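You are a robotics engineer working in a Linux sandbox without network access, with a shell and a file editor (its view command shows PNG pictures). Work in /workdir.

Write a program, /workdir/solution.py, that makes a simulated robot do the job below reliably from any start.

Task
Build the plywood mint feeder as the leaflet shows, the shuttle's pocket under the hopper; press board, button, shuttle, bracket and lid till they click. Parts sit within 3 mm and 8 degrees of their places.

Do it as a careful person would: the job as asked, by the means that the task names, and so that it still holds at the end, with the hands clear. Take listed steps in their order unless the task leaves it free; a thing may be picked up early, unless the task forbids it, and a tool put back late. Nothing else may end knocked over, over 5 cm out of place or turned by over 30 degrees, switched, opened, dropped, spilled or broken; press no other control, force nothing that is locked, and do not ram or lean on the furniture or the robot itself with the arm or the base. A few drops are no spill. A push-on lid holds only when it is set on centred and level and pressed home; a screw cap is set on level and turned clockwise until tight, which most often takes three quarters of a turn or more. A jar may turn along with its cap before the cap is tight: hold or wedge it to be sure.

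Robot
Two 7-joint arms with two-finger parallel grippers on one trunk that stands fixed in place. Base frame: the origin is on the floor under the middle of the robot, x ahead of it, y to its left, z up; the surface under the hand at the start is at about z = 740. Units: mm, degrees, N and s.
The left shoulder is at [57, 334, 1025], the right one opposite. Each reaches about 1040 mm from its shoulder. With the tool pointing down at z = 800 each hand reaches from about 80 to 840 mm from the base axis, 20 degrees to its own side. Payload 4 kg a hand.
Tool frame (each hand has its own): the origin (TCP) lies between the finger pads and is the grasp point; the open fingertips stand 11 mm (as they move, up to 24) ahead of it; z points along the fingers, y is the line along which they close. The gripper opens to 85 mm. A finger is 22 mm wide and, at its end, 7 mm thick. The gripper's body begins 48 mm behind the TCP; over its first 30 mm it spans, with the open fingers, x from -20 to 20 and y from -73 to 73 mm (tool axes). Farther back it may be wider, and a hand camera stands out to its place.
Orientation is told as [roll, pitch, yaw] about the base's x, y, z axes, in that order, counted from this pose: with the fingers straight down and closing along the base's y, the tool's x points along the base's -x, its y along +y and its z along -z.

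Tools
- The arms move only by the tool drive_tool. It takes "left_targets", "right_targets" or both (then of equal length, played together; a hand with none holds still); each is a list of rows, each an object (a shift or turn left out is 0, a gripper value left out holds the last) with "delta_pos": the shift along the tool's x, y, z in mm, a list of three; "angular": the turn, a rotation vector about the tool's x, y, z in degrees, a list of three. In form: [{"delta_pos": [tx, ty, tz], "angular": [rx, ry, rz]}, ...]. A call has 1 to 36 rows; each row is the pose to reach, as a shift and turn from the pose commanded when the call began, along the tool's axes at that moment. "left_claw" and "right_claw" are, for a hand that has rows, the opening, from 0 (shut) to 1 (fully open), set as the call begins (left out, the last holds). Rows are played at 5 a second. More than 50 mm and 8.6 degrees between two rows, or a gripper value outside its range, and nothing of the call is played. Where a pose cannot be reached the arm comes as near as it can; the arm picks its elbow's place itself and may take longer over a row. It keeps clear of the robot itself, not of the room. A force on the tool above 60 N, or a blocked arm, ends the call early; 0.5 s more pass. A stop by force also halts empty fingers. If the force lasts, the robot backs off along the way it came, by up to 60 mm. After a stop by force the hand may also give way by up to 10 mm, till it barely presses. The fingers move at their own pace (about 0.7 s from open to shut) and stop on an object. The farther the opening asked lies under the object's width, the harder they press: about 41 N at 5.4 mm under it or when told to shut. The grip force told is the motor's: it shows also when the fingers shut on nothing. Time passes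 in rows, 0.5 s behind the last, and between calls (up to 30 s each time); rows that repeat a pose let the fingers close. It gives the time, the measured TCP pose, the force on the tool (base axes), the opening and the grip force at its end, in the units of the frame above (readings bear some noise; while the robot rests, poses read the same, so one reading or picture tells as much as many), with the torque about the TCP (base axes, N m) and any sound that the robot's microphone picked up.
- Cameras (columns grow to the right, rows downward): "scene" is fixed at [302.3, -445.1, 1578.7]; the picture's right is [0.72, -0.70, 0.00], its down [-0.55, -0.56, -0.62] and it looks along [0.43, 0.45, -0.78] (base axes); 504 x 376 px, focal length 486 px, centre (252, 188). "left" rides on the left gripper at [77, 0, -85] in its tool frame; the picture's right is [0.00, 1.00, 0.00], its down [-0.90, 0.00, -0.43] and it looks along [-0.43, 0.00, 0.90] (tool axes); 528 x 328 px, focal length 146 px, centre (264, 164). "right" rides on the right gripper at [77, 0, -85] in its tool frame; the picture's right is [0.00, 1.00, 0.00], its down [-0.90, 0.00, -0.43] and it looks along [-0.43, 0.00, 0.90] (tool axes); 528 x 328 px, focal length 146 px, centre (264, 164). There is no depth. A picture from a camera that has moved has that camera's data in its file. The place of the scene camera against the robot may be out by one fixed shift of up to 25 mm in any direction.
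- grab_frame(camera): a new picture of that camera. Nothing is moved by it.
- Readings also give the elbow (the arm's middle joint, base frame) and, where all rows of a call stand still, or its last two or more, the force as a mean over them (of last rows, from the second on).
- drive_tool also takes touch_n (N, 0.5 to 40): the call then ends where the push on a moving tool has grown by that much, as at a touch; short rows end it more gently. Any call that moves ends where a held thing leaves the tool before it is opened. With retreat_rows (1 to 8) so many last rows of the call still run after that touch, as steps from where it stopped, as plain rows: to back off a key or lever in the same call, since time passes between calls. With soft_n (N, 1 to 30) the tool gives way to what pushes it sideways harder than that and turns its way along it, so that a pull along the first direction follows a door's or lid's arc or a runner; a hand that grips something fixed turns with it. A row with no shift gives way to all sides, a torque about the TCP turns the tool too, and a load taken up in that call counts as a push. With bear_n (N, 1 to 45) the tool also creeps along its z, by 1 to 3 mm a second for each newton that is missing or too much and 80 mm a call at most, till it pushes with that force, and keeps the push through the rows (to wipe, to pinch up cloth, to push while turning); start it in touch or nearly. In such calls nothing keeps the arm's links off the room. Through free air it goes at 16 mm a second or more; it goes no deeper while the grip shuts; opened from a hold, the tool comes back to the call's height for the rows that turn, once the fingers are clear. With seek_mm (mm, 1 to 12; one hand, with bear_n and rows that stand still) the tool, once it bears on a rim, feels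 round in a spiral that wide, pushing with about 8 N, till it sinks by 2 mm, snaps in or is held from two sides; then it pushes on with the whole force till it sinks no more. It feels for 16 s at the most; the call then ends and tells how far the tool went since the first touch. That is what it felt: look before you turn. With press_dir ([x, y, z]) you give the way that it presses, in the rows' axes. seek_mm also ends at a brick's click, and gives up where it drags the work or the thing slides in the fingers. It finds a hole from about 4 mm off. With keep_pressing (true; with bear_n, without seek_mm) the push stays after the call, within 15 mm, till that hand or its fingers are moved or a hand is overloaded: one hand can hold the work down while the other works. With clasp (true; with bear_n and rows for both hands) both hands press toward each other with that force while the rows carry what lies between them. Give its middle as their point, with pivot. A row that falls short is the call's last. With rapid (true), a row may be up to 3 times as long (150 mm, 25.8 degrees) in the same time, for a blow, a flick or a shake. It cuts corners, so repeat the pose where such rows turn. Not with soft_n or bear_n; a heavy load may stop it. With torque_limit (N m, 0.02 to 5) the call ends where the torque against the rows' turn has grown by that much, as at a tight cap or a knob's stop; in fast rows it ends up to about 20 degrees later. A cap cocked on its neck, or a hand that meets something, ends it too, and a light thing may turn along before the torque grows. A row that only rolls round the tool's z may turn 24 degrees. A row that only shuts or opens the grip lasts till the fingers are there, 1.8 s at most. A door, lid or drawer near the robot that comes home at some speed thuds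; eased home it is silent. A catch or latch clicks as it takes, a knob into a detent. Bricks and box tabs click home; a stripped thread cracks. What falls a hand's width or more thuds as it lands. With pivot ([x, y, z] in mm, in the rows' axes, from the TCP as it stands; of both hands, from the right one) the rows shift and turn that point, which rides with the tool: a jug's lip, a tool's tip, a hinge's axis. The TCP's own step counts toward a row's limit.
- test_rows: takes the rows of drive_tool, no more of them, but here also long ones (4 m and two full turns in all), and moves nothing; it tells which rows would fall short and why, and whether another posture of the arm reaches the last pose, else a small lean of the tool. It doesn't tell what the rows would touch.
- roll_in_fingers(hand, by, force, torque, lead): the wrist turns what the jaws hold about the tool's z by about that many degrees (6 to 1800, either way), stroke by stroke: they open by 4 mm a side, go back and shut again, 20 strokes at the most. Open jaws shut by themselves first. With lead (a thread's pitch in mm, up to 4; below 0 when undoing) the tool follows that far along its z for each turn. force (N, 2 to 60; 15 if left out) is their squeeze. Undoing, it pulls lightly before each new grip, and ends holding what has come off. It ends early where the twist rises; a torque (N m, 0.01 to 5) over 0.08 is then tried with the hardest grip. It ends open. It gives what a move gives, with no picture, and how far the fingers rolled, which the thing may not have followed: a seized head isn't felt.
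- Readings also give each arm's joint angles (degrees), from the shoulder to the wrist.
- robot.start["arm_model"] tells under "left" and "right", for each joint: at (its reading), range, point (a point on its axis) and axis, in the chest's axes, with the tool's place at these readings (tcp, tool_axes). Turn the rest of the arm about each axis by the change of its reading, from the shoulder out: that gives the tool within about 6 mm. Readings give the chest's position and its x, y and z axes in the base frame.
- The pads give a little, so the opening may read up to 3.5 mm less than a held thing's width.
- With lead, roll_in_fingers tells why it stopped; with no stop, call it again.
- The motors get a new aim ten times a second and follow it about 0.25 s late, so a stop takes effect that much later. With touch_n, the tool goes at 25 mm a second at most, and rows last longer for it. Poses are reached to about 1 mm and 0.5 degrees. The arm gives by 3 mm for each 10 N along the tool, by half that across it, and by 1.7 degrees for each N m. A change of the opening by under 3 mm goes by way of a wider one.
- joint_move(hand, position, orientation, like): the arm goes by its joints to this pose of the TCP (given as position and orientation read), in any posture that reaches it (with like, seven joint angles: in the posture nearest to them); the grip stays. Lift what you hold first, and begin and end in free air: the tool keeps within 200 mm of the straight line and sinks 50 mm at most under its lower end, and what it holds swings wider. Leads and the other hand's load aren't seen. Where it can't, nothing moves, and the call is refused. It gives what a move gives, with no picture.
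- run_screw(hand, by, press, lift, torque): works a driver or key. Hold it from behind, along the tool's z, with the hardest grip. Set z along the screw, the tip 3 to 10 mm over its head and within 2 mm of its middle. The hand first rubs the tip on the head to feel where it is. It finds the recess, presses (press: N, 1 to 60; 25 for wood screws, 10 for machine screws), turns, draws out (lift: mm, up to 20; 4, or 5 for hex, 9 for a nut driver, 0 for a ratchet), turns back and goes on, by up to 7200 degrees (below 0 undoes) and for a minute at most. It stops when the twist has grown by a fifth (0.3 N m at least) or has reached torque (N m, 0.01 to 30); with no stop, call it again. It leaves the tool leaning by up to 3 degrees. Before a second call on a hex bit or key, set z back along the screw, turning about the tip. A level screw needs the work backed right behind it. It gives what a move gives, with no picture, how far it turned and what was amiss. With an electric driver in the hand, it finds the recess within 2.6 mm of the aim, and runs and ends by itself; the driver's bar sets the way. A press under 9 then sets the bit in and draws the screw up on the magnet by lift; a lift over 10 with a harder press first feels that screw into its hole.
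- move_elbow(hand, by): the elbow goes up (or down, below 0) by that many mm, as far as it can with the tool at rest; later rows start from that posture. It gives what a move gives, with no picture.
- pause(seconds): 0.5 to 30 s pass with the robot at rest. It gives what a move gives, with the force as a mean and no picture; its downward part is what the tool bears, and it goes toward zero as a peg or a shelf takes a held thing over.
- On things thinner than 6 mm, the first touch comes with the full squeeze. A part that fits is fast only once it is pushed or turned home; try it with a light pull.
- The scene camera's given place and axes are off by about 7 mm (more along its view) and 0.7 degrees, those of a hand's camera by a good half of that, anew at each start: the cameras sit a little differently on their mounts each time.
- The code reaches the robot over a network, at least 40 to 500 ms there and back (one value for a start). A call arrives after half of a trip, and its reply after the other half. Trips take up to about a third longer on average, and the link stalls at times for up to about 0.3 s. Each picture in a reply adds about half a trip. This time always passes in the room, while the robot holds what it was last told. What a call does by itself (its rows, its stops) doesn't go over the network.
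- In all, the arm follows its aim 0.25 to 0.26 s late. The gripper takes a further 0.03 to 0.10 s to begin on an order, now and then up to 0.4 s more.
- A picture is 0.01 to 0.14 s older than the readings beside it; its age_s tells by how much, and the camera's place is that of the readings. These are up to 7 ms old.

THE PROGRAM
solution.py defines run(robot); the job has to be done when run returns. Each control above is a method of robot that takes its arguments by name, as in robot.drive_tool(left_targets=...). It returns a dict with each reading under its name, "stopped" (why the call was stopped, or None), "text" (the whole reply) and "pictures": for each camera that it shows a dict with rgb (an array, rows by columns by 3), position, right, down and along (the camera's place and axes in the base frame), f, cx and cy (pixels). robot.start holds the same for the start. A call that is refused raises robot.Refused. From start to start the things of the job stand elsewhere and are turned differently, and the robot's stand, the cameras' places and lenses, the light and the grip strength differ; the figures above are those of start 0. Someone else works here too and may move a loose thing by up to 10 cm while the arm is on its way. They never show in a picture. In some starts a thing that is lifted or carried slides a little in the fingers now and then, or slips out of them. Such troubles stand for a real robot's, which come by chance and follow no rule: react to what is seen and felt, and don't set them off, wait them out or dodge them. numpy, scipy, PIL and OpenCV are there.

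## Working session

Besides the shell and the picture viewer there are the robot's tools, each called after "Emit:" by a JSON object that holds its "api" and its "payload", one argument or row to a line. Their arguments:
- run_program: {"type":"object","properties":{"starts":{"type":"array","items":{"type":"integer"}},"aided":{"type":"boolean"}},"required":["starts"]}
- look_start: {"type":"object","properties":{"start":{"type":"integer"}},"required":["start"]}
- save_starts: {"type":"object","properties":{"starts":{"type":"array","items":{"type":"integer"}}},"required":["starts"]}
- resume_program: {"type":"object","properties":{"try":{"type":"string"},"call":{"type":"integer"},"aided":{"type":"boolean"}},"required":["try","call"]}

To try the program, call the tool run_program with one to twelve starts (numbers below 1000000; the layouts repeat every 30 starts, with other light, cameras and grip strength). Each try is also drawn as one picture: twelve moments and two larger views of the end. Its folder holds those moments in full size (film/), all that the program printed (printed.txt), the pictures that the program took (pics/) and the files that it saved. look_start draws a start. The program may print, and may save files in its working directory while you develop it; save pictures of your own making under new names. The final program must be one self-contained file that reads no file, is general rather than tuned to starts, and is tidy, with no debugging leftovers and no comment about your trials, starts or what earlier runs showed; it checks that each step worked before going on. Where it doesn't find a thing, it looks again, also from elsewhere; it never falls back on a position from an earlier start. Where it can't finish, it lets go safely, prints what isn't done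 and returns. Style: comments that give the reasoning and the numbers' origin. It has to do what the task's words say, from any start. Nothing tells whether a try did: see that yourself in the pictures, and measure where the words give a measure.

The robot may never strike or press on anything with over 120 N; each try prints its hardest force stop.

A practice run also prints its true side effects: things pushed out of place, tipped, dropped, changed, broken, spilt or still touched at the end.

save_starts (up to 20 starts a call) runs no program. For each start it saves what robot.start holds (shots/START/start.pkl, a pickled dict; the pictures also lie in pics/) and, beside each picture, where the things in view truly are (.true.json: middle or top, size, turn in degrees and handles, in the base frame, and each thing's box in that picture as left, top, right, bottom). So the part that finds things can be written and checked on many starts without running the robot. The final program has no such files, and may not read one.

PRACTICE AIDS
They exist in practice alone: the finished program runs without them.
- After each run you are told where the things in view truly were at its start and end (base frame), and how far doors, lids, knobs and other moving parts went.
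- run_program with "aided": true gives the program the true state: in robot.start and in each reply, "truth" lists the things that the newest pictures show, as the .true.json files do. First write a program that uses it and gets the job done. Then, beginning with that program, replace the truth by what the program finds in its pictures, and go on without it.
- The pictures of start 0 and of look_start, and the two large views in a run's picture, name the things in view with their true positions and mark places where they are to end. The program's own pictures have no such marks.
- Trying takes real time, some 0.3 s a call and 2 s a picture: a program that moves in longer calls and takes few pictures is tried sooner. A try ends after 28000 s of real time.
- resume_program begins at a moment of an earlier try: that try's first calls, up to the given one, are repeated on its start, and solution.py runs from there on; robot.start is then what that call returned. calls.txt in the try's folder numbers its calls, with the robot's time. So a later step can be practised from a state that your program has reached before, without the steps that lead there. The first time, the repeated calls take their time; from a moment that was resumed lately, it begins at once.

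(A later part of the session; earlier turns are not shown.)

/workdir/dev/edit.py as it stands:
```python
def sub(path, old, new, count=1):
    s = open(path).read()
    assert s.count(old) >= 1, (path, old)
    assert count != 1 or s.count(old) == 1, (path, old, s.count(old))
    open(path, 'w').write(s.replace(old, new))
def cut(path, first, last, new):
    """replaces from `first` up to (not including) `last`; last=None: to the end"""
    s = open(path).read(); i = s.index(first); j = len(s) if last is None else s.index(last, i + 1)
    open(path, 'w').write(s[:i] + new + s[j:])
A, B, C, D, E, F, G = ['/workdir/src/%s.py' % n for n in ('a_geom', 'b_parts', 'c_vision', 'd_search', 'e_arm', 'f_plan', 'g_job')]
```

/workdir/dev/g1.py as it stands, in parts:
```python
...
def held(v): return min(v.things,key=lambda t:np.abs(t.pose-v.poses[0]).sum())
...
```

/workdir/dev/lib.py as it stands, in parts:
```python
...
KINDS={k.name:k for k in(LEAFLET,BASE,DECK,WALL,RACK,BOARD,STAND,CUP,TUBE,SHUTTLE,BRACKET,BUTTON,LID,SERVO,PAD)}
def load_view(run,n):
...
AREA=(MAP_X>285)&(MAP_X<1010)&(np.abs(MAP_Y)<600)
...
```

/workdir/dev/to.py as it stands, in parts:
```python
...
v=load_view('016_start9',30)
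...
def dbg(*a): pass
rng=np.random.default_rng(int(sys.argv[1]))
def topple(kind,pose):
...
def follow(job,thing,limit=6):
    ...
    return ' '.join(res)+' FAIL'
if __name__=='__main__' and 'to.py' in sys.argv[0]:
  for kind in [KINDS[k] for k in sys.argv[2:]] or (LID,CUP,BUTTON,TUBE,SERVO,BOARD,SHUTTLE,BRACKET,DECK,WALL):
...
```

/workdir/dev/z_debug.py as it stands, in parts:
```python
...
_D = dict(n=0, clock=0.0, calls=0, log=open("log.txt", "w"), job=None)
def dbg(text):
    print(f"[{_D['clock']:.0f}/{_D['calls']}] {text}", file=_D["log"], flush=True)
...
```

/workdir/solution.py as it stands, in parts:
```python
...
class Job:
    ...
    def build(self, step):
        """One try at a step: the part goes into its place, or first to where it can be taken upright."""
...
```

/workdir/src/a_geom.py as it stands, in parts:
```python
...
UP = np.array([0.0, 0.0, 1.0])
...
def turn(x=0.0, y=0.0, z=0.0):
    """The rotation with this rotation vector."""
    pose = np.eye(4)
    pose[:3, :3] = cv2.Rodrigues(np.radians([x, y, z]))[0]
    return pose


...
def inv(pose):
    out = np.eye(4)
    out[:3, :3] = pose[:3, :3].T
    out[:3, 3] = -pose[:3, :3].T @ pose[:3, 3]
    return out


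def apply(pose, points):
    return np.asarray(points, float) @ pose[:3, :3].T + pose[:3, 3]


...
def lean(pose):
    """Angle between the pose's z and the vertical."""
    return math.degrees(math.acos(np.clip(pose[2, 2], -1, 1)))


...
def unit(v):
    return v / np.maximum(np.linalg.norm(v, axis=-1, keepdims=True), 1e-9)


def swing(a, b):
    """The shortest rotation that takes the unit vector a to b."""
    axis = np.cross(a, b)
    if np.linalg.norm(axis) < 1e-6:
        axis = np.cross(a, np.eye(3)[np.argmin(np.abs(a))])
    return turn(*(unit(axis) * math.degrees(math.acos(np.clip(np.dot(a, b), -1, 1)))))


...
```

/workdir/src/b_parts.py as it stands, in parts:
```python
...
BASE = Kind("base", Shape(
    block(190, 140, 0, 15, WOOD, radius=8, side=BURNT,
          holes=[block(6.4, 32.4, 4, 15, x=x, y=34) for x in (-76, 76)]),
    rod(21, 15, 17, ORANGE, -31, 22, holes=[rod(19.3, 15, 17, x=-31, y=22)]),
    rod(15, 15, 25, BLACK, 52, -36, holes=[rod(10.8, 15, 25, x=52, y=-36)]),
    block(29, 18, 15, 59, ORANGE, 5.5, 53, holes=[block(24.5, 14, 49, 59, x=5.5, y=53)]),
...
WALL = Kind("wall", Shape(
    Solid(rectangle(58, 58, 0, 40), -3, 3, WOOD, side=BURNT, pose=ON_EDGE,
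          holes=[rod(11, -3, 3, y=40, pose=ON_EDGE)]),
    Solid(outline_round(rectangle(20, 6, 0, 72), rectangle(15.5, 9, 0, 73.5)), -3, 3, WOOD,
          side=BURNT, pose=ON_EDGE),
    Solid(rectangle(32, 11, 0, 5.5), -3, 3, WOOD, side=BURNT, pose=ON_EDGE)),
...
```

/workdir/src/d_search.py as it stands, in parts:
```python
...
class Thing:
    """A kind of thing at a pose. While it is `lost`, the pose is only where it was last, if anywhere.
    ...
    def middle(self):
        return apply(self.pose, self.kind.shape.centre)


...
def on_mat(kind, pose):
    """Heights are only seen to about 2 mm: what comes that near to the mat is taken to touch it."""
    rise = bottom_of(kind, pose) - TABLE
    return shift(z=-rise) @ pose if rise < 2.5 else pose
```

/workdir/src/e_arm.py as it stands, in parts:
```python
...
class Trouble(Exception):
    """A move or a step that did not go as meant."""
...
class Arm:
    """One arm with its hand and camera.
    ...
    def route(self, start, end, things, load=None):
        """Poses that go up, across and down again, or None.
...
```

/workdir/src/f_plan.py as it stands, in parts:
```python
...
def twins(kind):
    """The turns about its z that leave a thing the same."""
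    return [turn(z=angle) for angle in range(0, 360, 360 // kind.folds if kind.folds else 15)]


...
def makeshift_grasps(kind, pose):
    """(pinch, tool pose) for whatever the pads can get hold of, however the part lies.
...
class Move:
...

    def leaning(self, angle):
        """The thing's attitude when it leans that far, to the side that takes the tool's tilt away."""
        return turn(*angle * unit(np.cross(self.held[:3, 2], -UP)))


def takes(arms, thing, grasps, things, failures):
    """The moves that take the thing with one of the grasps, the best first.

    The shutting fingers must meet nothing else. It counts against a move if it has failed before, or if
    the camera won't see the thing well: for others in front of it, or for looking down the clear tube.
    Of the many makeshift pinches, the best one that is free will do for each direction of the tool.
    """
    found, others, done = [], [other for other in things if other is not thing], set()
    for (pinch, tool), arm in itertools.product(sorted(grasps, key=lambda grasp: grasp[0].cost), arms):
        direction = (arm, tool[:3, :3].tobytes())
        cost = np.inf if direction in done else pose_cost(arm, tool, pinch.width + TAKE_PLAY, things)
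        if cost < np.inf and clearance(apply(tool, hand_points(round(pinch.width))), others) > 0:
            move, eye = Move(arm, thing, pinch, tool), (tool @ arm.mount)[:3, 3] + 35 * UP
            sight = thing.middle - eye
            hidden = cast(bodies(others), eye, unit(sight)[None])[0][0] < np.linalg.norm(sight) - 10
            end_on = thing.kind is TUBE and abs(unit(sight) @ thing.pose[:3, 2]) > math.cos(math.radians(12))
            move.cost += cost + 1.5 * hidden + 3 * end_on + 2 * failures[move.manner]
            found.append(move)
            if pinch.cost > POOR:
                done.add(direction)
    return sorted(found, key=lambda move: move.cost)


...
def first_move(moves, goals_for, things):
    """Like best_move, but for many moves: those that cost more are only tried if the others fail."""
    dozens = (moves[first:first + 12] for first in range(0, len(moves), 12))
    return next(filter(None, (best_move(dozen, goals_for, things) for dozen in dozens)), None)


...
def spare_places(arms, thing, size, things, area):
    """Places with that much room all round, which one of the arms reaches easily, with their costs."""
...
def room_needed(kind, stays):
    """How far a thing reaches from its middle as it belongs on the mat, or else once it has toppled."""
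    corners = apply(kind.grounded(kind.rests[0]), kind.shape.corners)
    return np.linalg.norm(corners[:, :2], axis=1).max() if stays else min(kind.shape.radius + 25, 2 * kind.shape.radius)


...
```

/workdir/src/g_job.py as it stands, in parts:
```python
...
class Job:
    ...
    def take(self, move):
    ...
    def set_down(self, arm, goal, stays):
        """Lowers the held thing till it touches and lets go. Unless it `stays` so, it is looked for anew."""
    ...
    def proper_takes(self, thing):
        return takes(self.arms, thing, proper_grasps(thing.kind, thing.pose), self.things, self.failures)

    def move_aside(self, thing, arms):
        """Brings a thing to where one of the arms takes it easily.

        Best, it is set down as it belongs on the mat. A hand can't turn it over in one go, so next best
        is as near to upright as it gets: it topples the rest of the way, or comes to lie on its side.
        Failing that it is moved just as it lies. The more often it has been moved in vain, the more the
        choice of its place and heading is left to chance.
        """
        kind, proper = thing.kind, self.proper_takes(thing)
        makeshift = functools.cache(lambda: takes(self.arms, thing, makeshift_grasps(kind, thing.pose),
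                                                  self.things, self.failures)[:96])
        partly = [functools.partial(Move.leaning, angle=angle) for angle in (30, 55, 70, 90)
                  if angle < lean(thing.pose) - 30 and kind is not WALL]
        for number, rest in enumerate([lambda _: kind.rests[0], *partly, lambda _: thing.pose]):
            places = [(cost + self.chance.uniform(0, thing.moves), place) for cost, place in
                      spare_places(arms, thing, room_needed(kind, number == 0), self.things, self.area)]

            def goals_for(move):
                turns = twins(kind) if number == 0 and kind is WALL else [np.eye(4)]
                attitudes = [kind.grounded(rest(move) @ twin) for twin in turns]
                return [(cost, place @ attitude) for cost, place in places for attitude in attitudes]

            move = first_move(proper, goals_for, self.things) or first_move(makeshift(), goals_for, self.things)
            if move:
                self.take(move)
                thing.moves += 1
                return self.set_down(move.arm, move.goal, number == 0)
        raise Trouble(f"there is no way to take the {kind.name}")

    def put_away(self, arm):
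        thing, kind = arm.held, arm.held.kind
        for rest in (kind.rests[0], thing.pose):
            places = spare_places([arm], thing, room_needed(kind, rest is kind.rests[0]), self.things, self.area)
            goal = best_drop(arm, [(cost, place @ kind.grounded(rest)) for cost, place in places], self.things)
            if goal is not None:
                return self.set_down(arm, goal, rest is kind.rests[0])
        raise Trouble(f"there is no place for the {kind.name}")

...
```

```bash
cd /workdir && cat > /tmp/p.py <<'EOF'
exec(open('/workdir/dev/edit.py').read())
cut(F,"    def leaning(self, angle):","def takes(",'''    def leaning(self, angle):
        """The thing's attitude when it leans that far, to the side that takes the tool's tilt away."""
        return turn(*angle * unit(np.cross(self.held[:3, 2], -UP)))


def ways_down(thing):
    """Functions that give, for a move, the attitudes to set the thing down in; the best comes first.

    That is as it belongs on the mat. A hand can't turn it over in one go, so next best is as near to
    that as it gets: it topples the rest of the way, or comes to lie on its side. The last is just as it
    lies. A wall belongs flat on either face.
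    """
    kind, pose = thing.kind, thing.pose
    if kind is WALL:
        yield lambda _: [kind.rests[0] @ twin for twin in twins(kind)]
        if abs(pose[2, 0]) < 0.7:
            yield lambda _: [swing(face, unit(unit(face * (1, 1, 0)) + UP)) @ pose
                             for face in (pose[:3, 0], -pose[:3, 0])]
    else:
        yield lambda _: [kind.rests[0]]
        for angle in (30, 55, 70, 90):
            if angle < lean(pose) - 30:
                yield lambda move, angle=angle: [move.leaning(angle)]
    yield lambda _: [pose]


''')
cut(G,"    def move_aside(self, thing, arms):","    def put_away(",'''    def move_aside(self, thing, arms):
        """Brings a thing to where one of the arms takes it easily. The more often it has been moved in
        vain, the more the choice of its place and heading is left to chance."""
        kind, proper = thing.kind, self.proper_takes(thing)
        makeshift = functools.cache(lambda: takes(self.arms, thing, makeshift_grasps(kind, thing.pose),
                                                  self.things, self.failures)[:96])
        for number, attitudes in enumerate(ways_down(thing)):
            places = [(cost + self.chance.uniform(0, thing.moves), place) for cost, place in
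                      spare_places(arms, thing, room_needed(kind, number == 0), self.things, self.area)]

            def goals_for(move):
                return [(cost, place @ rest) for rest in map(kind.grounded, attitudes(move)) for cost, place in places]

            move = first_move(proper, goals_for, self.things) or first_move(makeshift(), goals_for, self.things)
            if move:
                self.take(move)
                thing.moves += 1
                return self.set_down(move.arm, move.goal, number == 0)
        raise Trouble(f"there is no way to take the {kind.name}")

''')
EOF
python3 /tmp/p.py; export OMP_NUM_THREADS=1; ls runs/021_start15 | head -30 | tr '\n' ' '; grep -n "find again\|TROUBLE" runs/021_start1[3-8]/log.txt runs/021_start7/log.txt | cut -c1-200 | awk -F: '{c[$1]++; if (c[$1]<9) print}' | sed 's/runs.021_//; s/.log.txt//'; timeout 500 python3 dev/to.py 1 wall
```

```text
calls.txt film film.png log.txt pics printed.txt solution.py v001_confirm.jpg v001_confirm.pkl v002_taken.jpg v002_taken.pkl v003_again.jpg v003_again.pkl v004_again.jpg v004_again.pkl v005_again.jpg v005_again.pkl v006_inspect.jpg v006_inspect.pkl v007_inspect.jpg v007_inspect.pkl v008_inspect.jpg v008_inspect.pkl start13:87:[387/210] TROUBLE the part left the fingers
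start13:88:[407/219] find again deck 0.93 (array([ 662.3, -323. ,  740.2]), 90, 1) <T [-0.4  0.1 -0.2] y-0 t0/1>
start13:126:(v64)[578/311] TROUBLE the lid is not where it was
start13:127:[594/319] find again lid 0.73 (array([407.,  81., 740.]), 0, 0) <T [ 0.  -0.   0.1] y0 t0/0>
start15:20:[122/48] TROUBLE the part left the fingers
start15:21:[139/56] find again board 0.54 (array([500.4, 147.9, 750.3]), 162, 17) <T [-1.3  0.5  1.1] y0 t15/17>
start15:23:(v6)(v7)(v8)[164/63] TROUBLE there is no way to take the board
start15:24:[164/63] TROUBLE there is no way to take the board
start15:25:[164/63] TROUBLE there is no way to take the board
start15:26:[164/63] TROUBLE there is no way to take the board
start16:89:[436/218] TROUBLE the fingers did not close on the deck
start16:90:[454/226] find again deck 0.88 (array([ 677.8, -337.9,  744.2]), -117, 7) <T [-0.5  0.3 -0.1] y0 t7/7>
start17:35:[211/92] TROUBLE the part left the fingers
start17:36:[226/100] find again button 0.74 (array([ 363.6, -161.5,  747.6]), -118, 57) <T [0.  0.5 0.2] y0 t54/57>
start17:88:(v44)[431/219] TROUBLE the part left the fingers
start17:91:[432/220] TROUBLE stopped in row 1 (left hand): the held thing left the tool; the commanded pose is now the measured one
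start17:92:[450/229] find again wall 0.79 (array([649.3, 190.2, 745.3]), 90, 7) <T [ 0.5  0.5 -1. ] y0 t7/7>
start18:20:[118/48] TROUBLE the part left the fingers
start18:21:[144/59] find again board 0.54 (array([509. , -48.1, 761.9]), 128, 12) <T [-0.4 -0.2  0.1] y0 t10/12>
start18:61:[334/159] TROUBLE the part left the fingers
start18:62:[361/170] find again servo 0.66 (array([524.4,  49.7, 740. ]), 61, 0) <T [-0.4  0.3  0. ] y0 t0/0>
start7:56:[253/136] TROUBLE the part left the fingers
start7:57:[271/145] find again wall 0.82 (array([563.1, 199.1, 769.6]), -82, 90) <T [-0.5  0.6 -0.5] y1 t90/90>
start7:77:[361/191] find again wall 0.79 (array([479.6, 205.6, 768.9]), -82, 90) <T [ 0.  -0.  -0.1] y-0 t90/90>
start7:83:[403/213] find again wall 0.80 (array([479.2, 205.2, 769.2]), -82, 90) <T [-0.6  0.4 -0.2] y-0 t90/90>
start7:89:[445/235] find again wall 0.79 (array([478.6, 205.8, 769. ]), -82, 90) <T [-0.1 -0.2 -0.2] y-0 t90/90>
start7:95:[487/257] find again wall 0.78 (array([479.7, 206.5, 769.2]), -82, 90) <T [-0.1  0.  -0.3] y-0 t90/90>
start7:101:[529/279] find again wall 0.78 (array([478.6, 205.9, 769.1]), -81, 90) <T [-0.  -0.1 -0.1] y0 t90/90>
start7:107:[571/301] find again wall 0.79 (array([480. , 205.9, 769.1]), -82, 90) <T [-0.4 -0.1 -0.1] y1 t90/90>
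wall 90 [518. 214.] l p1.5 w58 t105/15 c2.2 -> 90>90 | l p1.5 w58 t105/15 c2.2 -> 90>90 | l p1.5 w58 t105/15 c2.2 -> 90>90 | l p1.5 w58 t45/45 c3.7 OK 3s
wall 90 [464. 242.] l p6.4 w58 t84/47 c8.8 -> 90>90 | l p1.5 w58 t60/30 c2.6 OK 7s
wall 157 [490. 203.] l p3.9 w6 t157/0 c4.5 -> 131>90 | l p1.5 w58 t45/45 c3.4 OK 13s
wall 180 [525. 233.] l p1.5 w58 t180/0 c2.3 -> 135>90 | l p1.5 w58 t45/45 c3.9 OK 11s
```

```bash
cd /workdir && cat > dev/to2.py <<'EOF'
exec(open('/workdir/dev/to.py').read())
# to2.py run:view:kind ... follows the plan from a stored state
for arg in sys.argv[1:]:
    run,n,name=arg.split(':'); v=load_view(run,int(n)); kind=KINDS[name]
    job=Job(r); job.area=AREA
    for a in job.arms: a.pose=a.parking
    job.kit=list(v.things)
    if 'again' in glob.glob(f'/workdir/runs/{run}/v{int(n):03d}_*.pkl')[0]:
        thing=Thing(kind,on_mat(kind,v.poses[0])); job.kit.append(thing)
    else: thing=[t for t in job.kit if t.kind is kind and t.seat is None][0]
    job.base=[t for t in job.kit if t.kind is BASE][0]
    t0=time.time(); print(arg,round(lean(thing.pose)),thing.middle.round(),follow(job,thing),f"{time.time()-t0:.0f}s",flush=True)
EOF
sed -i "s/if __name__=='__main__' and 'to.py' in sys.argv\[0\]/if sys.argv[0].endswith('\/to.py')/" dev/to.py
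for s in 7 13 16 17 18; do echo $s $(ls runs/021_start$s | grep again.pkl | tr '\n' ' ' | sed 's/_again.pkl//g' | cut -c1-100); done; grep -n "pinch 3.0" runs/021_start*/log.txt | cut -c1-150 | sed 's/runs.021_//; s/.log.txt//' | head -20
```

```text
7 v023 v024 v025 v037 v038 v039 v043 v044 v045 v049 v050 v051 v055 v056 v057 v061 v062 v063 v067 v068
13 v041 v042 v043 v065 v066 v067
16 v041 v042 v043
17 v012 v013 v014 v045 v046 v047
18 v003 v004 v005 v030 v031 v032
```

```bash
cd /workdir && export OMP_NUM_THREADS=1; (timeout 550 python3 dev/to2.py 021_start15:5:board 021_start7:25:wall 021_start13:43:deck 021_start16:43:deck > /tmp/o1.txt 2>&1 & timeout 550 python3 dev/to2.py 021_start17:14:button 021_start17:47:wall 021_start18:5:board 021_start18:32:servo > /tmp/o2.txt 2>&1; wait); cat /tmp/o1.txt /tmp/o2.txt; grep -h "take .* pinch [1-9]" runs/021_start*/log.txt | cut -c1-110 | head -30
```

```text
Traceback (most recent call last):
  File "/workdir/dev/to2.py", line 1, in <module>
    exec(open('/workdir/dev/to.py').read())
    ~~~~^^^^^^^^^^^^^^^^^^^^^^^^^^^^^^^^^^^
  File "<string>", line 7, in <module>
ValueError: invalid literal for int() with base 10: '021_start15:5:board'
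Traceback (most recent call last):
  File "/workdir/dev/to2.py", line 1, in <module>
    exec(open('/workdir/dev/to.py').read())
    ~~~~^^^^^^^^^^^^^^^^^^^^^^^^^^^^^^^^^^^
  File "<string>", line 7, in <module>
ValueError: invalid literal for int() with base 10: '021_start17:14:button'
(v35)[359/191] take deck right tilt 0 pinch 5 askew False off [ 0.8 -0.9 -0.1]
(v40)[434/216] take deck right tilt 0 pinch 5 askew False off [-0.4 -0.6 -0.8]
(v44)[476/231] take deck right tilt 0 pinch 5 askew False off [ 0.3 -0.5  0.4]
(v48)[465/234] take wall left tilt 0 pinch 1 askew False off [-0.  -0.5  0.4]
(v63)[574/301] take bracket right tilt -30 pinch 1 askew False off [-0.6  0.5 -0.2]
(v9)[190/73] take board left tilt 0 pinch 3 askew False off [0.4 0.1 0.2]
(v43)[495/208] take servo left tilt -15 pinch 1 askew False off [-0.3  0.   0.4]
(v20)[275/127] take servo left tilt -15 pinch 1 askew False off [ 0.5  0.1 -0. ]
```

```bash
cd /workdir && sed -i 's/rng=np.random.default_rng(int(sys.argv\[1\]))/rng=np.random.default_rng(int(sys.argv[1]) if sys.argv[1].isdigit() else 0)/' dev/to.py; export OMP_NUM_THREADS=1; (timeout 550 python3 dev/to2.py 021_start15:5:board 021_start7:25:wall 021_start13:43:deck 021_start16:43:deck > /tmp/o1.txt 2>&1 & timeout 550 python3 dev/to2.py 021_start17:14:button 021_start17:47:wall 021_start18:5:board 021_start18:32:servo > /tmp/o2.txt 2>&1; wait); cat /tmp/o1.txt /tmp/o2.txt
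```

```text
021_start15:5:board 17 [502. 149. 758.] l p4.0 w56 t13/29 c5.3 -> 0>0 | l p0.0 w54 t15/15 c0.7 OK 9s
021_start7:25:wall 90 [525. 193. 769.] l p0.0 w6 t0/0 c0.6 OK 1s
021_start13:43:deck 1 [ 662. -323.  748.] r p0.0 w58 t0/1 c0.7 OK 1s
021_start16:43:deck 7 [ 679. -338.  750.] r p0.0 w58 t0/7 c0.9 OK 1s
021_start17:14:button 57 [ 360. -170.  755.] r p0.0 w31 t60/3 c2.3 -> 0>0 | r p0.0 w31 t0/0 c1.6 OK 5s
021_start17:47:wall 7 [649. 185. 784.] l p1.5 w58 t0/7 c2.2 OK 1s
021_start18:5:board 12 [508. -49. 767.] l p5.5 w63 t12/0 c6.2 -> 0>0 | r p0.0 w54 t0/0 c0.9 OK 12s
021_start18:32:servo 0 [524.  50. 757.] r p0.0 w12 t0/0 c0.7 OK 1s
```

```bash
cd /workdir && cat build.py; cat >> dev/z_debug.py <<'EOF'
_DROP = 0.0
if _DROP:
    _travel = Arm.travel
    def _travel_and_drop(self, target, things, opening=None):
        """practice only: opens the fingers somewhere on the way, once for each part at most"""
        rng = _D.setdefault("rng", np.random.default_rng(int(abs(self.robot.start["left_position"][0]) * 10) + _SEED))
        if self.held and self.held.kind is not BASE and self.held not in _D.setdefault("tested", set()):
            _D["tested"].add(self.held)
            poses = self.route(self.pose, target, [t for t in things if t is not self.held], self.load)
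            if poses and rng.random() < _DROP:
                k = int(rng.integers(1, len(poses) - 1))
                self.follow(poses[:k], 30)
                dbg(f"PRACTICE DROP {self.held.kind.name} at {k}/{len(poses)} {apply(inv(_D['job'].base.pose), self.held.middle)}")
                self.follow(poses[k:k + 3], 30, opening=self.width + 10)
        return _travel(self, target, things, opening)
    Arm.travel = _travel_and_drop
EOF
```

```text
"""python3 build.py [final] : joins src/ into solution.py"""
import glob,sys,re
s=''.join(open(f).read() for f in sorted(glob.glob('/workdir/src/?_*.py')))
if 'final' in sys.argv:
    s=''.join(l for l in s.splitlines(True) if not l.rstrip().endswith('#D'))
    assert 'dbg' not in s
else:
    s+=open('/workdir/dev/z_debug.py').read()
compile(s,'solution.py','exec')
open('/workdir/solution.py','w').write(s); print(len(s.splitlines()),'lines')
```

```bash
cd /workdir && cat > build.py <<'EOF'
"""python3 build.py [final | drop P SEED] : joins src/ into solution.py"""
import glob,sys,re
s=''.join(open(f).read() for f in sorted(glob.glob('/workdir/src/?_*.py')))
if 'final' in sys.argv:
    s=''.join(l for l in s.splitlines(True) if not l.rstrip().endswith('#D'))
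    assert 'dbg' not in s
else:
    d=open('/workdir/dev/z_debug.py').read()
    if 'drop' in sys.argv: d=d.replace('_DROP = 0.0',f'_DROP, _SEED = {sys.argv[2]}, {sys.argv[3]}')
    s+=d
compile(s,'solution.py','exec')
open('/workdir/solution.py','w').write(s); print(len(s.splitlines()),'lines')
EOF
python3 build.py
```

```text
2191 lines
```

Emit:
{"api": "run_program", "payload": {
  "starts": [7,14,15,16,18,0,1,2],
  "aided": true
}}

```text
start 7: the program ran to its end; ended at 598 s after 331 calls; force stops 0; side effects: none; picture: runs/022_start7/film.png
truly, at the start (base frame, mm): feeder base middle [578.0, 0.0, 769.0], turned -79.0 degrees; micro servo middle [581.0, 181.0, 757.0], turned 133.0 degrees; catch cup middle [730.0, 65.0, 755.0], turned -21.0 degrees; feeder wall middle [600.0, 295.0, 783.0], turned -90.0 degrees; feeder wall middle [600.0, 240.0, 783.0], turned -90.0 degrees; feeder deck middle [580.0, -255.0, 759.0], turned -90.0 degrees; hopper tube middle [440.0, 9.0, 782.0], turned -38.0 degrees; feeder controller board middle [401.0, 118.0, 745.0], turned -169.0 degrees; feed button middle [755.0, -78.0, 751.0], turned -62.0 degrees; mint shuttle middle [450.0, -275.0, 749.0], turned 177.0 degrees; hopper bracket middle [646.0, -232.0, 750.0], turned 103.0 degrees; hopper lid middle [731.0, -158.0, 746.0], turned 95.0 degrees
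truly, at the end (base frame, mm): feeder base middle [578.0, 0.0, 769.0], turned -79.0 degrees; catch cup middle [594.0, 34.0, 770.0], turned -26.0 degrees; feeder wall middle [626.0, -68.0, 783.0], turned -80.0 degrees; feeder wall middle [598.0, 81.0, 783.0], turned -79.0 degrees; feeder deck middle [612.0, 6.0, 820.0], turned -80.0 degrees; hopper tube middle [611.0, -16.0, 870.0], turned -74.0 degrees; feeder controller board middle [536.0, 32.0, 764.0], turned -80.0 degrees; feed button middle [552.0, -58.0, 768.0], turned -6.0 degrees; mint shuttle middle [629.0, -11.0, 829.0], turned -78.0 degrees; hopper bracket middle [614.0, -29.0, 829.0], turned -80.0 degrees; hopper lid middle [611.0, -16.0, 910.0], turned 100.0 degrees; yellow banana plug middle [442.0, -695.0, 746.0], turned -90.0 degrees
Trying again: the part left the fingers.
Trying again: stopped in row 2 (left hand): the held thing left the tool; the commanded pose is now the measured one.
Trying again: the part left the fingers.
The feeder is built.

start 14: the program ran to its end; ended at 780 s after 404 calls; force stops 0; side effects: none; picture: runs/022_start14/film.png
truly, at the start (base frame, mm): feeder base middle [712.0, -133.0, 769.0], turned 13.0 degrees; micro servo middle [503.0, 11.0, 757.0], turned 166.0 degrees; catch cup middle [694.0, 6.0, 755.0], turned -164.0 degrees; feeder wall middle [700.0, 195.0, 783.0], turned -90.0 degrees; feeder wall middle [700.0, 140.0, 783.0], turned -90.0 degrees; feeder deck middle [479.0, -166.0, 747.0], turned 167.0 degrees; hopper tube middle [847.0, -253.0, 782.0], turned -8.0 degrees; feeder controller board middle [455.0, 89.0, 745.0], turned 89.0 degrees; feed button middle [604.0, -462.0, 751.0], turned -71.0 degrees; mint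 shuttle middle [604.0, -344.0, 749.0], turned -63.0 degrees; hopper bracket middle [756.0, -462.0, 748.0], turned 126.0 degrees; hopper lid middle [460.0, -302.0, 746.0], turned 152.0 degrees
truly, at the end (base frame, mm): feeder base middle [440.0, 119.0, 769.0], turned 0.0 degrees; catch cup middle [408.0, 141.0, 770.0], turned -104.0 degrees; feeder wall middle [516.0, 153.0, 783.0], turned -180.0 degrees; feeder deck middle [440.0, 153.0, 820.0], turned 0.0 degrees; hopper tube middle [462.0, 148.0, 870.0], turned -3.0 degrees; feeder controller board middle [401.0, 83.0, 764.0], turned 0.0 degrees; feed button middle [492.0, 83.0, 768.0], turned -11.0 degrees; mint shuttle middle [460.0, 167.0, 829.0], turned 0.0 degrees; hopper bracket middle [476.0, 149.0, 829.0], turned 1.0 degrees; hopper lid middle [462.0, 148.0, 910.0], turned -165.0 degrees
Trying again: the deck is not where it was.
Trying again: the part left the fingers.
The feeder is built.

start 15: the program ran to its end; ended at 634 s after 322 calls; force stops 0; side effects: none; picture: runs/022_start15/film.png
truly, at the start (base frame, mm): feeder base middle [412.0, 80.0, 769.0], turned 30.0 degrees; micro servo middle [739.0, 135.0, 757.0], turned -60.0 degrees; catch cup middle [756.0, -67.0, 755.0], turned 179.0 degrees; feeder wall middle [650.0, 245.0, 783.0], turned -90.0 degrees; feeder wall middle [650.0, 190.0, 783.0], turned -90.0 degrees; feeder deck middle [659.0, -37.0, 747.0], turned -104.0 degrees; hopper tube middle [531.0, -103.0, 782.0], turned 46.0 degrees; feeder controller board middle [566.0, 264.0, 745.0], turned -82.0 degrees; feed button middle [736.0, -279.0, 751.0], turned -39.0 degrees; mint shuttle middle [486.0, -259.0, 749.0], turned -19.0 degrees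; hopper bracket middle [583.0, -174.0, 748.0], turned -177.0 degrees; hopper lid middle [568.0, -238.0, 746.0], turned -167.0 degrees
truly, at the end (base frame, mm): feeder base middle [413.0, 80.0, 769.0], turned 30.0 degrees; micro servo middle [391.0, 129.0, 807.0], turned 30.0 degrees; catch cup middle [375.0, 84.0, 770.0], turned -106.0 degrees; feeder wall middle [330.0, 72.0, 783.0], turned -150.0 degrees; feeder wall middle [462.0, 147.0, 783.0], turned -150.0 degrees; feeder deck middle [397.0, 109.0, 820.0], turned 30.0 degrees; hopper tube middle [418.0, 116.0, 870.0], turned 76.0 degrees; feeder controller board middle [397.0, 29.0, 764.0], turned 30.0 degrees; mint shuttle middle [407.0, 131.0, 829.0], turned 29.0 degrees; hopper bracket middle [429.0, 123.0, 829.0], turned 30.0 degrees; hopper lid middle [418.0, 116.0, 910.0], turned -122.0 degrees; yellow banana plug middle [492.0, -745.0, 746.0], turned -90.0 degrees
Trying again: the part left the fingers.
The feeder is built.

start 16: the program ran to its end; ended at 690 s after 356 calls; force stops 0; side effects: none; picture: runs/022_start16/film.png
truly, at the start (base frame, mm): feeder base middle [638.0, 63.0, 769.0], turned 161.0 degrees; micro servo middle [659.0, 252.0, 757.0], turned 119.0 degrees; catch cup middle [380.0, 207.0, 755.0], turned 96.0 degrees; feeder wall middle [600.0, 295.0, 783.0], turned -90.0 degrees; feeder wall middle [600.0, 240.0, 783.0], turned -90.0 degrees; feeder deck middle [677.0, -338.0, 751.0], turned -118.0 degrees; hopper tube middle [483.0, 74.0, 782.0], turned -94.0 degrees; feeder controller board middle [429.0, 291.0, 745.0], turned -94.0 degrees; feed button middle [439.0, 9.0, 751.0], turned 11.0 degrees; mint shuttle middle [407.0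, -325.0, 749.0], turned 172.0 degrees; hopper bracket middle [417.0, -218.0, 748.0], turned 57.0 degrees; hopper lid middle [742.0, -178.0, 746.0], turned 112.0 degrees
truly, at the end (base frame, mm): feeder base middle [520.0, -82.0, 769.0], turned -151.0 degrees; feeder wall middle [603.0, -74.0, 783.0], turned -150.0 degrees; feeder wall middle [471.0, -149.0, 783.0], turned -150.0 degrees; feeder deck middle [537.0, -111.0, 820.0], turned -150.0 degrees; hopper tube middle [516.0, -119.0, 870.0], turned -111.0 degrees; feeder controller board middle [536.0, -31.0, 764.0], turned -151.0 degrees; feed button middle [457.0, -76.0, 768.0], turned -5.0 degrees; mint shuttle middle [527.0, -133.0, 829.0], turned -150.0 degrees; hopper bracket middle [505.0, -125.0, 829.0], turned -151.0 degrees; hopper lid middle [516.0, -119.0, 910.0], turned 125.0 degrees; yellow banana plug middle [442.0, -695.0, 746.0], turned -90.0 degrees
Trying again: the shuttle is not where it was.
The feeder is built.

start 18: the program ran to its end; ended at 658 s after 347 calls; force stops 0; side effects: none; picture: runs/022_start18/film.png
truly, at the start (base frame, mm): feeder base middle [488.0, -91.0, 769.0], turned 67.0 degrees; micro servo middle [662.0, 240.0, 757.0], turned 55.0 degrees; catch cup middle [679.0, 88.0, 755.0], turned 150.0 degrees; feeder wall middle [650.0, 195.0, 783.0], turned -90.0 degrees; feeder wall middle [650.0, 140.0, 783.0], turned -90.0 degrees; feeder deck middle [788.0, -215.0, 747.0], turned -97.0 degrees; hopper tube middle [542.0, -277.0, 782.0], turned 5.0 degrees; feeder controller board middle [512.0, 113.0, 745.0], turned -127.0 degrees; feed button middle [670.0, -141.0, 751.0], turned -90.0 degrees; mint shuttle middle [442.0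, -291.0, 749.0], turned 28.0 degrees; hopper bracket middle [691.0, -362.0, 750.0], turned -144.0 degrees; hopper lid middle [693.0, -217.0, 746.0], turned 151.0 degrees
truly, at the end (base frame, mm): feeder base middle [488.0, -91.0, 769.0], turned 67.0 degrees; micro servo middle [442.0, -66.0, 807.0], turned 67.0 degrees; catch cup middle [456.0, -111.0, 770.0], turned 151.0 degrees; feeder wall middle [428.0, -148.0, 783.0], turned -113.0 degrees; feeder wall middle [487.0, -8.0, 783.0], turned -113.0 degrees; feeder deck middle [458.0, -78.0, 820.0], turned 67.0 degrees; hopper tube middle [470.0, -59.0, 870.0], turned 31.0 degrees; feeder controller board middle [506.0, -141.0, 764.0], turned 67.0 degrees; feed button middle [542.0, -57.0, 768.0], turned -83.0 degrees; mint shuttle middle [453.0, -55.0, 829.0], turned 64.0 degrees; hopper bracket middle [475.0, -47.0, 829.0], turned 67.0 degrees; hopper lid middle [470.0, -59.0, 910.0], turned 176.0 degrees
Trying again: the part left the fingers.
The feeder is built.

start 0: the program ran to its end; ended at 673 s after 351 calls; force stops 0; side effects: none; picture: runs/022_start0/film.png
truly, at the start (base frame, mm): feeder base middle [692.0, 16.0, 769.0], turned -82.0 degrees; micro servo middle [888.0, -114.0, 757.0], turned -129.0 degrees; catch cup middle [410.0, 101.0, 755.0], turned 102.0 degrees; feeder wall middle [700.0, 295.0, 783.0], turned -90.0 degrees; feeder wall middle [700.0, 240.0, 783.0], turned -90.0 degrees; feeder deck middle [745.0, -349.0, 747.0], turned -180.0 degrees; hopper tube middle [744.0, 198.0, 782.0], turned 66.0 degrees; feeder controller board middle [783.0, 336.0, 745.0], turned -111.0 degrees; feed button middle [533.0, 66.0, 751.0], turned -129.0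 degrees; mint shuttle middle [747.0, -162.0, 749.0], turned -60.0 degrees; hopper bracket middle [551.0, -184.0, 748.0], turned -60.0 degrees; hopper lid middle [909.0, -202.0, 746.0], turned 130.0 degrees
truly, at the end (base frame, mm): feeder base middle [420.0, -58.0, 769.0], turned -90.0 degrees; catch cup middle [442.0, -28.0, 770.0], turned 87.0 degrees; feeder wall middle [454.0, 18.0, 783.0], turned -90.0 degrees; feeder wall middle [454.0, -134.0, 783.0], turned -90.0 degrees; feeder deck middle [455.0, -58.0, 820.0], turned -90.0 degrees; hopper tube middle [450.0, -80.0, 870.0], turned 34.0 degrees; feeder controller board middle [384.0, -20.0, 764.0], turned -90.0 degrees; feed button middle [384.0, -110.0, 768.0], turned -160.0 degrees; mint shuttle middle [468.0, -78.0, 829.0], turned -90.0 degrees; hopper bracket middle [450.0, -93.0, 829.0], turned -89.0 degrees; hopper lid middle [450.0, -80.0, 910.0], turned 118.0 degrees; yellow banana plug middle [542.0, -695.0, 746.0], turned -90.0 degrees
The feeder is built.

start 1: the program ran to its end; ended at 617 s after 347 calls; force stops 0; side effects: none; picture: runs/022_start1/film.png
truly, at the start (base frame, mm): feeder base middle [569.0, -86.0, 769.0], turned -84.0 degrees; micro servo middle [726.0, -34.0, 757.0], turned 125.0 degrees; catch cup middle [397.0, -78.0, 755.0], turned 73.0 degrees; feeder wall middle [600.0, 195.0, 783.0], turned -90.0 degrees; feeder wall middle [600.0, 140.0, 783.0], turned -90.0 degrees; feeder deck middle [605.0, -398.0, 758.0], turned 97.0 degrees; hopper tube middle [747.0, 37.0, 782.0], turned 40.0 degrees; feeder controller board middle [613.0, 74.0, 745.0], turned -28.0 degrees; feed button middle [744.0, -96.0, 751.0], turned -95.0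 degrees; mint shuttle middle [737.0, -174.0, 749.0], turned 37.0 degrees; hopper bracket middle [563.0, -258.0, 748.0], turned 175.0 degrees; hopper lid middle [442.0, -298.0, 746.0], turned 83.0 degrees
truly, at the end (base frame, mm): feeder base middle [500.0, -20.0, 769.0], turned -60.0 degrees; catch cup middle [504.0, 18.0, 770.0], turned 89.0 degrees; feeder wall middle [491.0, 63.0, 783.0], turned -60.0 degrees; feeder wall middle [567.0, -69.0, 783.0], turned -60.0 degrees; feeder deck middle [530.0, -3.0, 820.0], turned -60.0 degrees; hopper tube middle [537.0, -23.0, 870.0], turned 25.0 degrees; feeder controller board middle [449.0, -5.0, 764.0], turned -60.0 degrees; feed button middle [495.0, -83.0, 768.0], turned -125.0 degrees; mint shuttle middle [551.0, -14.0, 829.0], turned -60.0 degrees; hopper bracket middle [544.0, -35.0, 829.0], turned -60.0 degrees; hopper lid middle [537.0, -23.0, 910.0], turned 69.0 degrees
The feeder is built.

start 2: the program ran to its end; ended at 1185 s after 560 calls; force stops 0; side effects: none; picture: runs/022_start2/film.png
truly, at the start (base frame, mm): feeder base middle [625.0, 17.0, 769.0], turned -90.0 degrees; micro servo middle [476.0, 108.0, 757.0], turned 141.0 degrees; catch cup middle [452.0, 331.0, 755.0], turned -131.0 degrees; feeder wall middle [600.0, 345.0, 783.0], turned -90.0 degrees; feeder wall middle [600.0, 290.0, 783.0], turned -90.0 degrees; feeder deck middle [475.0, -288.0, 747.0], turned -160.0 degrees; hopper tube middle [685.0, 172.0, 782.0], turned 32.0 degrees; feeder controller board middle [463.0, 233.0, 745.0], turned -22.0 degrees; feed button middle [402.0, -112.0, 751.0], turned -168.0 degrees; mint shuttle middle [417.0, -20.0, 749.0], turned -16.0 degrees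; hopper bracket middle [692.0, -308.0, 748.0], turned -62.0 degrees; hopper lid middle [655.0, -158.0, 746.0], turned 1.0 degrees; feeder leaflet middle [874.0, 87.0, 873.0], turned -82.0 degrees
truly, at the end (base frame, mm): feeder base middle [540.0, -20.0, 769.0], turned -90.0 degrees; feeder wall middle [574.0, -95.0, 783.0], turned -90.0 degrees; hopper lid middle [683.0, -179.0, 750.0], turned 77.0 degrees; yellow banana plug middle [442.0, -645.0, 746.0], turned -90.0 degrees
Trying again: the part left the fingers.
Trying again: the part left the fingers.
Trying again: the part left the fingers.
Trying again: the deck is not where it was.
Trying again: the base is not where it was.
Trying again: the part left the fingers.
Trying again: the part left the fingers.
Trying again: the lid is not where it was.
Trying again: the lid lies the other way round.
Trying again: the lid lies the other way round.
Trying again: the lid lies the other way round.
Trying again: the lid lies the other way round.
Giving up: the lid lies the other way round.
Not put in: lid
```

```bash
cd /workdir; grep -h FINAL runs/022_start{7,14,15,16,18,0,1}/log.txt | awk '{$1="";print}' | cut -c8-70 | paste -sd' ' | sed 's/base </\nbase </g' | sed 's/True//g; s/  */ /g' | cut -c1-520; grep -n "lid" runs/022_start2/log.txt | cut -c1-220 | tail -32
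```

```text
base <T [ 0.3 -0. -0.5] y0 t0/0> board <T [-0.5 1.1 -0. ] y-1 t0/0> button <T [ 0.2 -0.1 1.5] y0 t0/0> cup <T [ 0.7 0.4 -0. ] y0 t0/0> servo <T [0.6 0.1 1. ] y0 t0/0> wall <T [ 0.3 1.2 -0. ] y0 t0/0> wall <T [-0.1 0.7 0. ] y-1 t0/0> deck <T [ 0.6 0.9 -0. ] y-1 t0/0> shuttle <T [0.7 1.1 0.6] y1 t0/0> bracket <T [ 0.1 0.2 -0.5] y-1 t0/0> tube <T [-0. -0.3 -0. ] y0 t0/0> lid <T [-0. -0.3 0.6] y0 t0/0> 
base <T [ 0.1 0.3 -0.5] y-0 t0/0> board <T [-0.2 0.3 -0. ] y-0 t0/0> button <T [0. 0.1 1.5] y0 t0/0> cup <T [-0.8 0.3 -0. ] y0 t0/0> servo <T [0.7 1.2 1. ] y-0 t0/0> wall <T [ 0.2 0.4 -0. ] y-0 t0/0> wall <T [ 0.2 0.1 -0. ] y-0 t0/0> deck <T [ 0.2 0.3 -0. ] y-0 t0/0> shuttle <T [0.5 1. 0.6] y-0 t0/0> bracket <T [ 1. 0.2 -0.5] y1 t0/0> tube <T [ 0.2 -0.8 -0. ] y0 t0/0> lid <T [ 0.2 -0.8 0.6] y0 t0/0> 
base <T [-0.1 0.8 -0.5] y0 t0/0> board <T [-0.1 0.4 -0. ] y0 t0/0> button <T [0.1 0.4 1.5] y0 t0/0> cup <T [ 0.3 1. -0. ] y0 t0/0> servo <T [-0. 1.2 1. ] y0 t0/0> wall <T [ 0.2 0.9 -0. ] y0 t0/0> wall <T [ 0.1 0.7 -0. ] y0 t0/0> deck <T [ 0.8 -0.1 -0. ] y0 t0/0> shuttle <T [0.6 0.8 0.6] y-1 t0/0> bracket <T [ 0.3 0.2 -0.5] y0 t0/0> tube <T [ 0.5 -0.4 -0. ] y0 t0/0> lid <T [ 0.5 -0.4 0.6] y0 t0/0> 
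base <T [-0.2 -0. -0.5] y-1 t0/0> board <T [-0.2 -0.5 -0. ] y-1 t0/0> button <T [-0. -0.4 1.5] y0 t0/0> cup <T [ 0.1 0.2 -0. ] y0 t0/0> servo <T [-0.3 0.4 1. ] y-1 t0/0> wall <T [ 0. -0. -0.] y0 t0/0> wall <T [-0.2 0. -0. ] y0 t0/0> deck <T [-0.3 -0.4 -0. ] y0 t0/0> shuttle <T [-0.5 0.5 0.6] y0 t0/0> bracket <T [-0.8 -0.1 -0.5] y-1 t0/0> tube <T [-0.1 0.1 -0. ] y0 t0/0> lid <T [-0.1 0.1 0.6] y0 t0/0> 
base <T [-0.7 -0. -0.5] y-0 t0/0> board <T [-0.7 0.7 -0. ] y-0 t0/0> button <T [-0.1 -0. 1.5] y0 t0/0> cup <T [-0.1 0.4 -0. ] y0 t0/0> servo <T [-0.5 -0.3 1. ] y-0 t0/0> wall <T [-0.1 -0. -0. ] y-0 t0/0> wall <T [-0.1 -0.4 -0. ] y-0 t0/0> deck <T [ 0.1 -0.7 -0. ] y-0 t0/0> shuttle <T [-0.4 -0.4 0.6] y-3 t0/0> bracket <T [ 0. -0.4 -0.5] y-0 t0/0> tube <T [ 0.2 -0.4 -0. ] y0 t0/0> lid <T [ 0.2 -0.4 0.6] y0 t0/0> 
base <T [ 0.4 0.1 -0.5] y-0 t0/0> board <T [ 0.5 0.5 -0. ] y-0 t0/0> button <T [-0.2 0.2 1.5] y0 t0/0> cup <T [ 1. 0.5 -0. ] y0 t0/0> servo <T [-0.4 0.4 1. ] y-0 t0/0> wall <T [ 0. 0.6 -0. ] y-0 t0/0> wall <T [0. 0.1 0. ] y-0 t0/0> deck <T [0. 1.4 0. ] y-0 t0/0> shuttle <T [0.3 1.1 0.6] y-0 t0/0> bracket <T [-0.2 0.3 -0.5] y1 t0/0> tube <T [-0. 0.3 0. ] y0 t0/0> lid <T [-0. 0.3 0.6] y0 t0/0> 
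base <T [-0.1 0.3 -0.5] y-0 t0/0> board <T [-0.1 -0.5 -0. ] y-0 t0/0> button <T [-0.3 0.2 1.5] y0 t0/0> cup <T [-0.2 0.6 -0. ] y0 t0/0> servo <T [-0.8 -0.3 1. ] y-0 t0/0> wall <T [-0.6 -0.1 -0. ] y-0 t0/0> wall <T [-0.3 -0.4 -0. ] y-0 t0/0> deck <T [ 0. 0.6 -0. ] y-0 t0/0> shuttle <T [0.3 0. 0.6] y-0 t0/0> bracket <T [-0.5 0.7 -0.5] y-0 t0/0> tube <T [-1.2 0.6 -0. ] y0 t0/0> lid <T [-1.2 0.6 0.6] y0 t0/0>
13:[72/39] found lid 0.86
209:(v124)(v125)[1073/530] confirm lid [0.03] moved [3.1 0. ] True <T [ 25.5 -19.9   4.1] y0 t167/0>
210:(v126)[1073/530] TROUBLE the lid is not where it was
211:[1090/537] find again lid 0.75 (array([ 683.4, -178.6,  740. ]), 0, 0) <T [-0.4 -0.4  4.1] y0 t167/0>
212:(v127)(v128)(v129)[1096/539] confirm lid [0.45] moved [1.9 0. ] False <T [0.7 1.2 4.1] y0 t167/0>
213:(v130)[1096/539] TROUBLE the lid lies the other way round
214:[1124/543] confirm lid [0.36] moved [1.6 8.8] False <T [0.4 2.1 4.2] y0 t167/171>
215:(v131)[1124/543] TROUBLE the lid lies the other way round
216:[1137/547] confirm lid [0.51] moved [0.7 0. ] False <T [0.4 1.8 4.1] y0 t167/0>
217:(v132)[1137/547] TROUBLE the lid lies the other way round
218:[1164/551] confirm lid [0.39] moved [ 1.  11.5] False <T [0.1 1.8 4.3] y0 t167/169>
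219:(v133)[1164/551] TROUBLE the lid lies the other way round
220:[1173/554] confirm lid [0.44] moved [2.7 0. ] False <T [-0.2 -0.8  4.1] y0 t167/0>
232:[1185/557] FINAL lid False <T [ 139.   111.7 -159.4] y0 t167/0>
```

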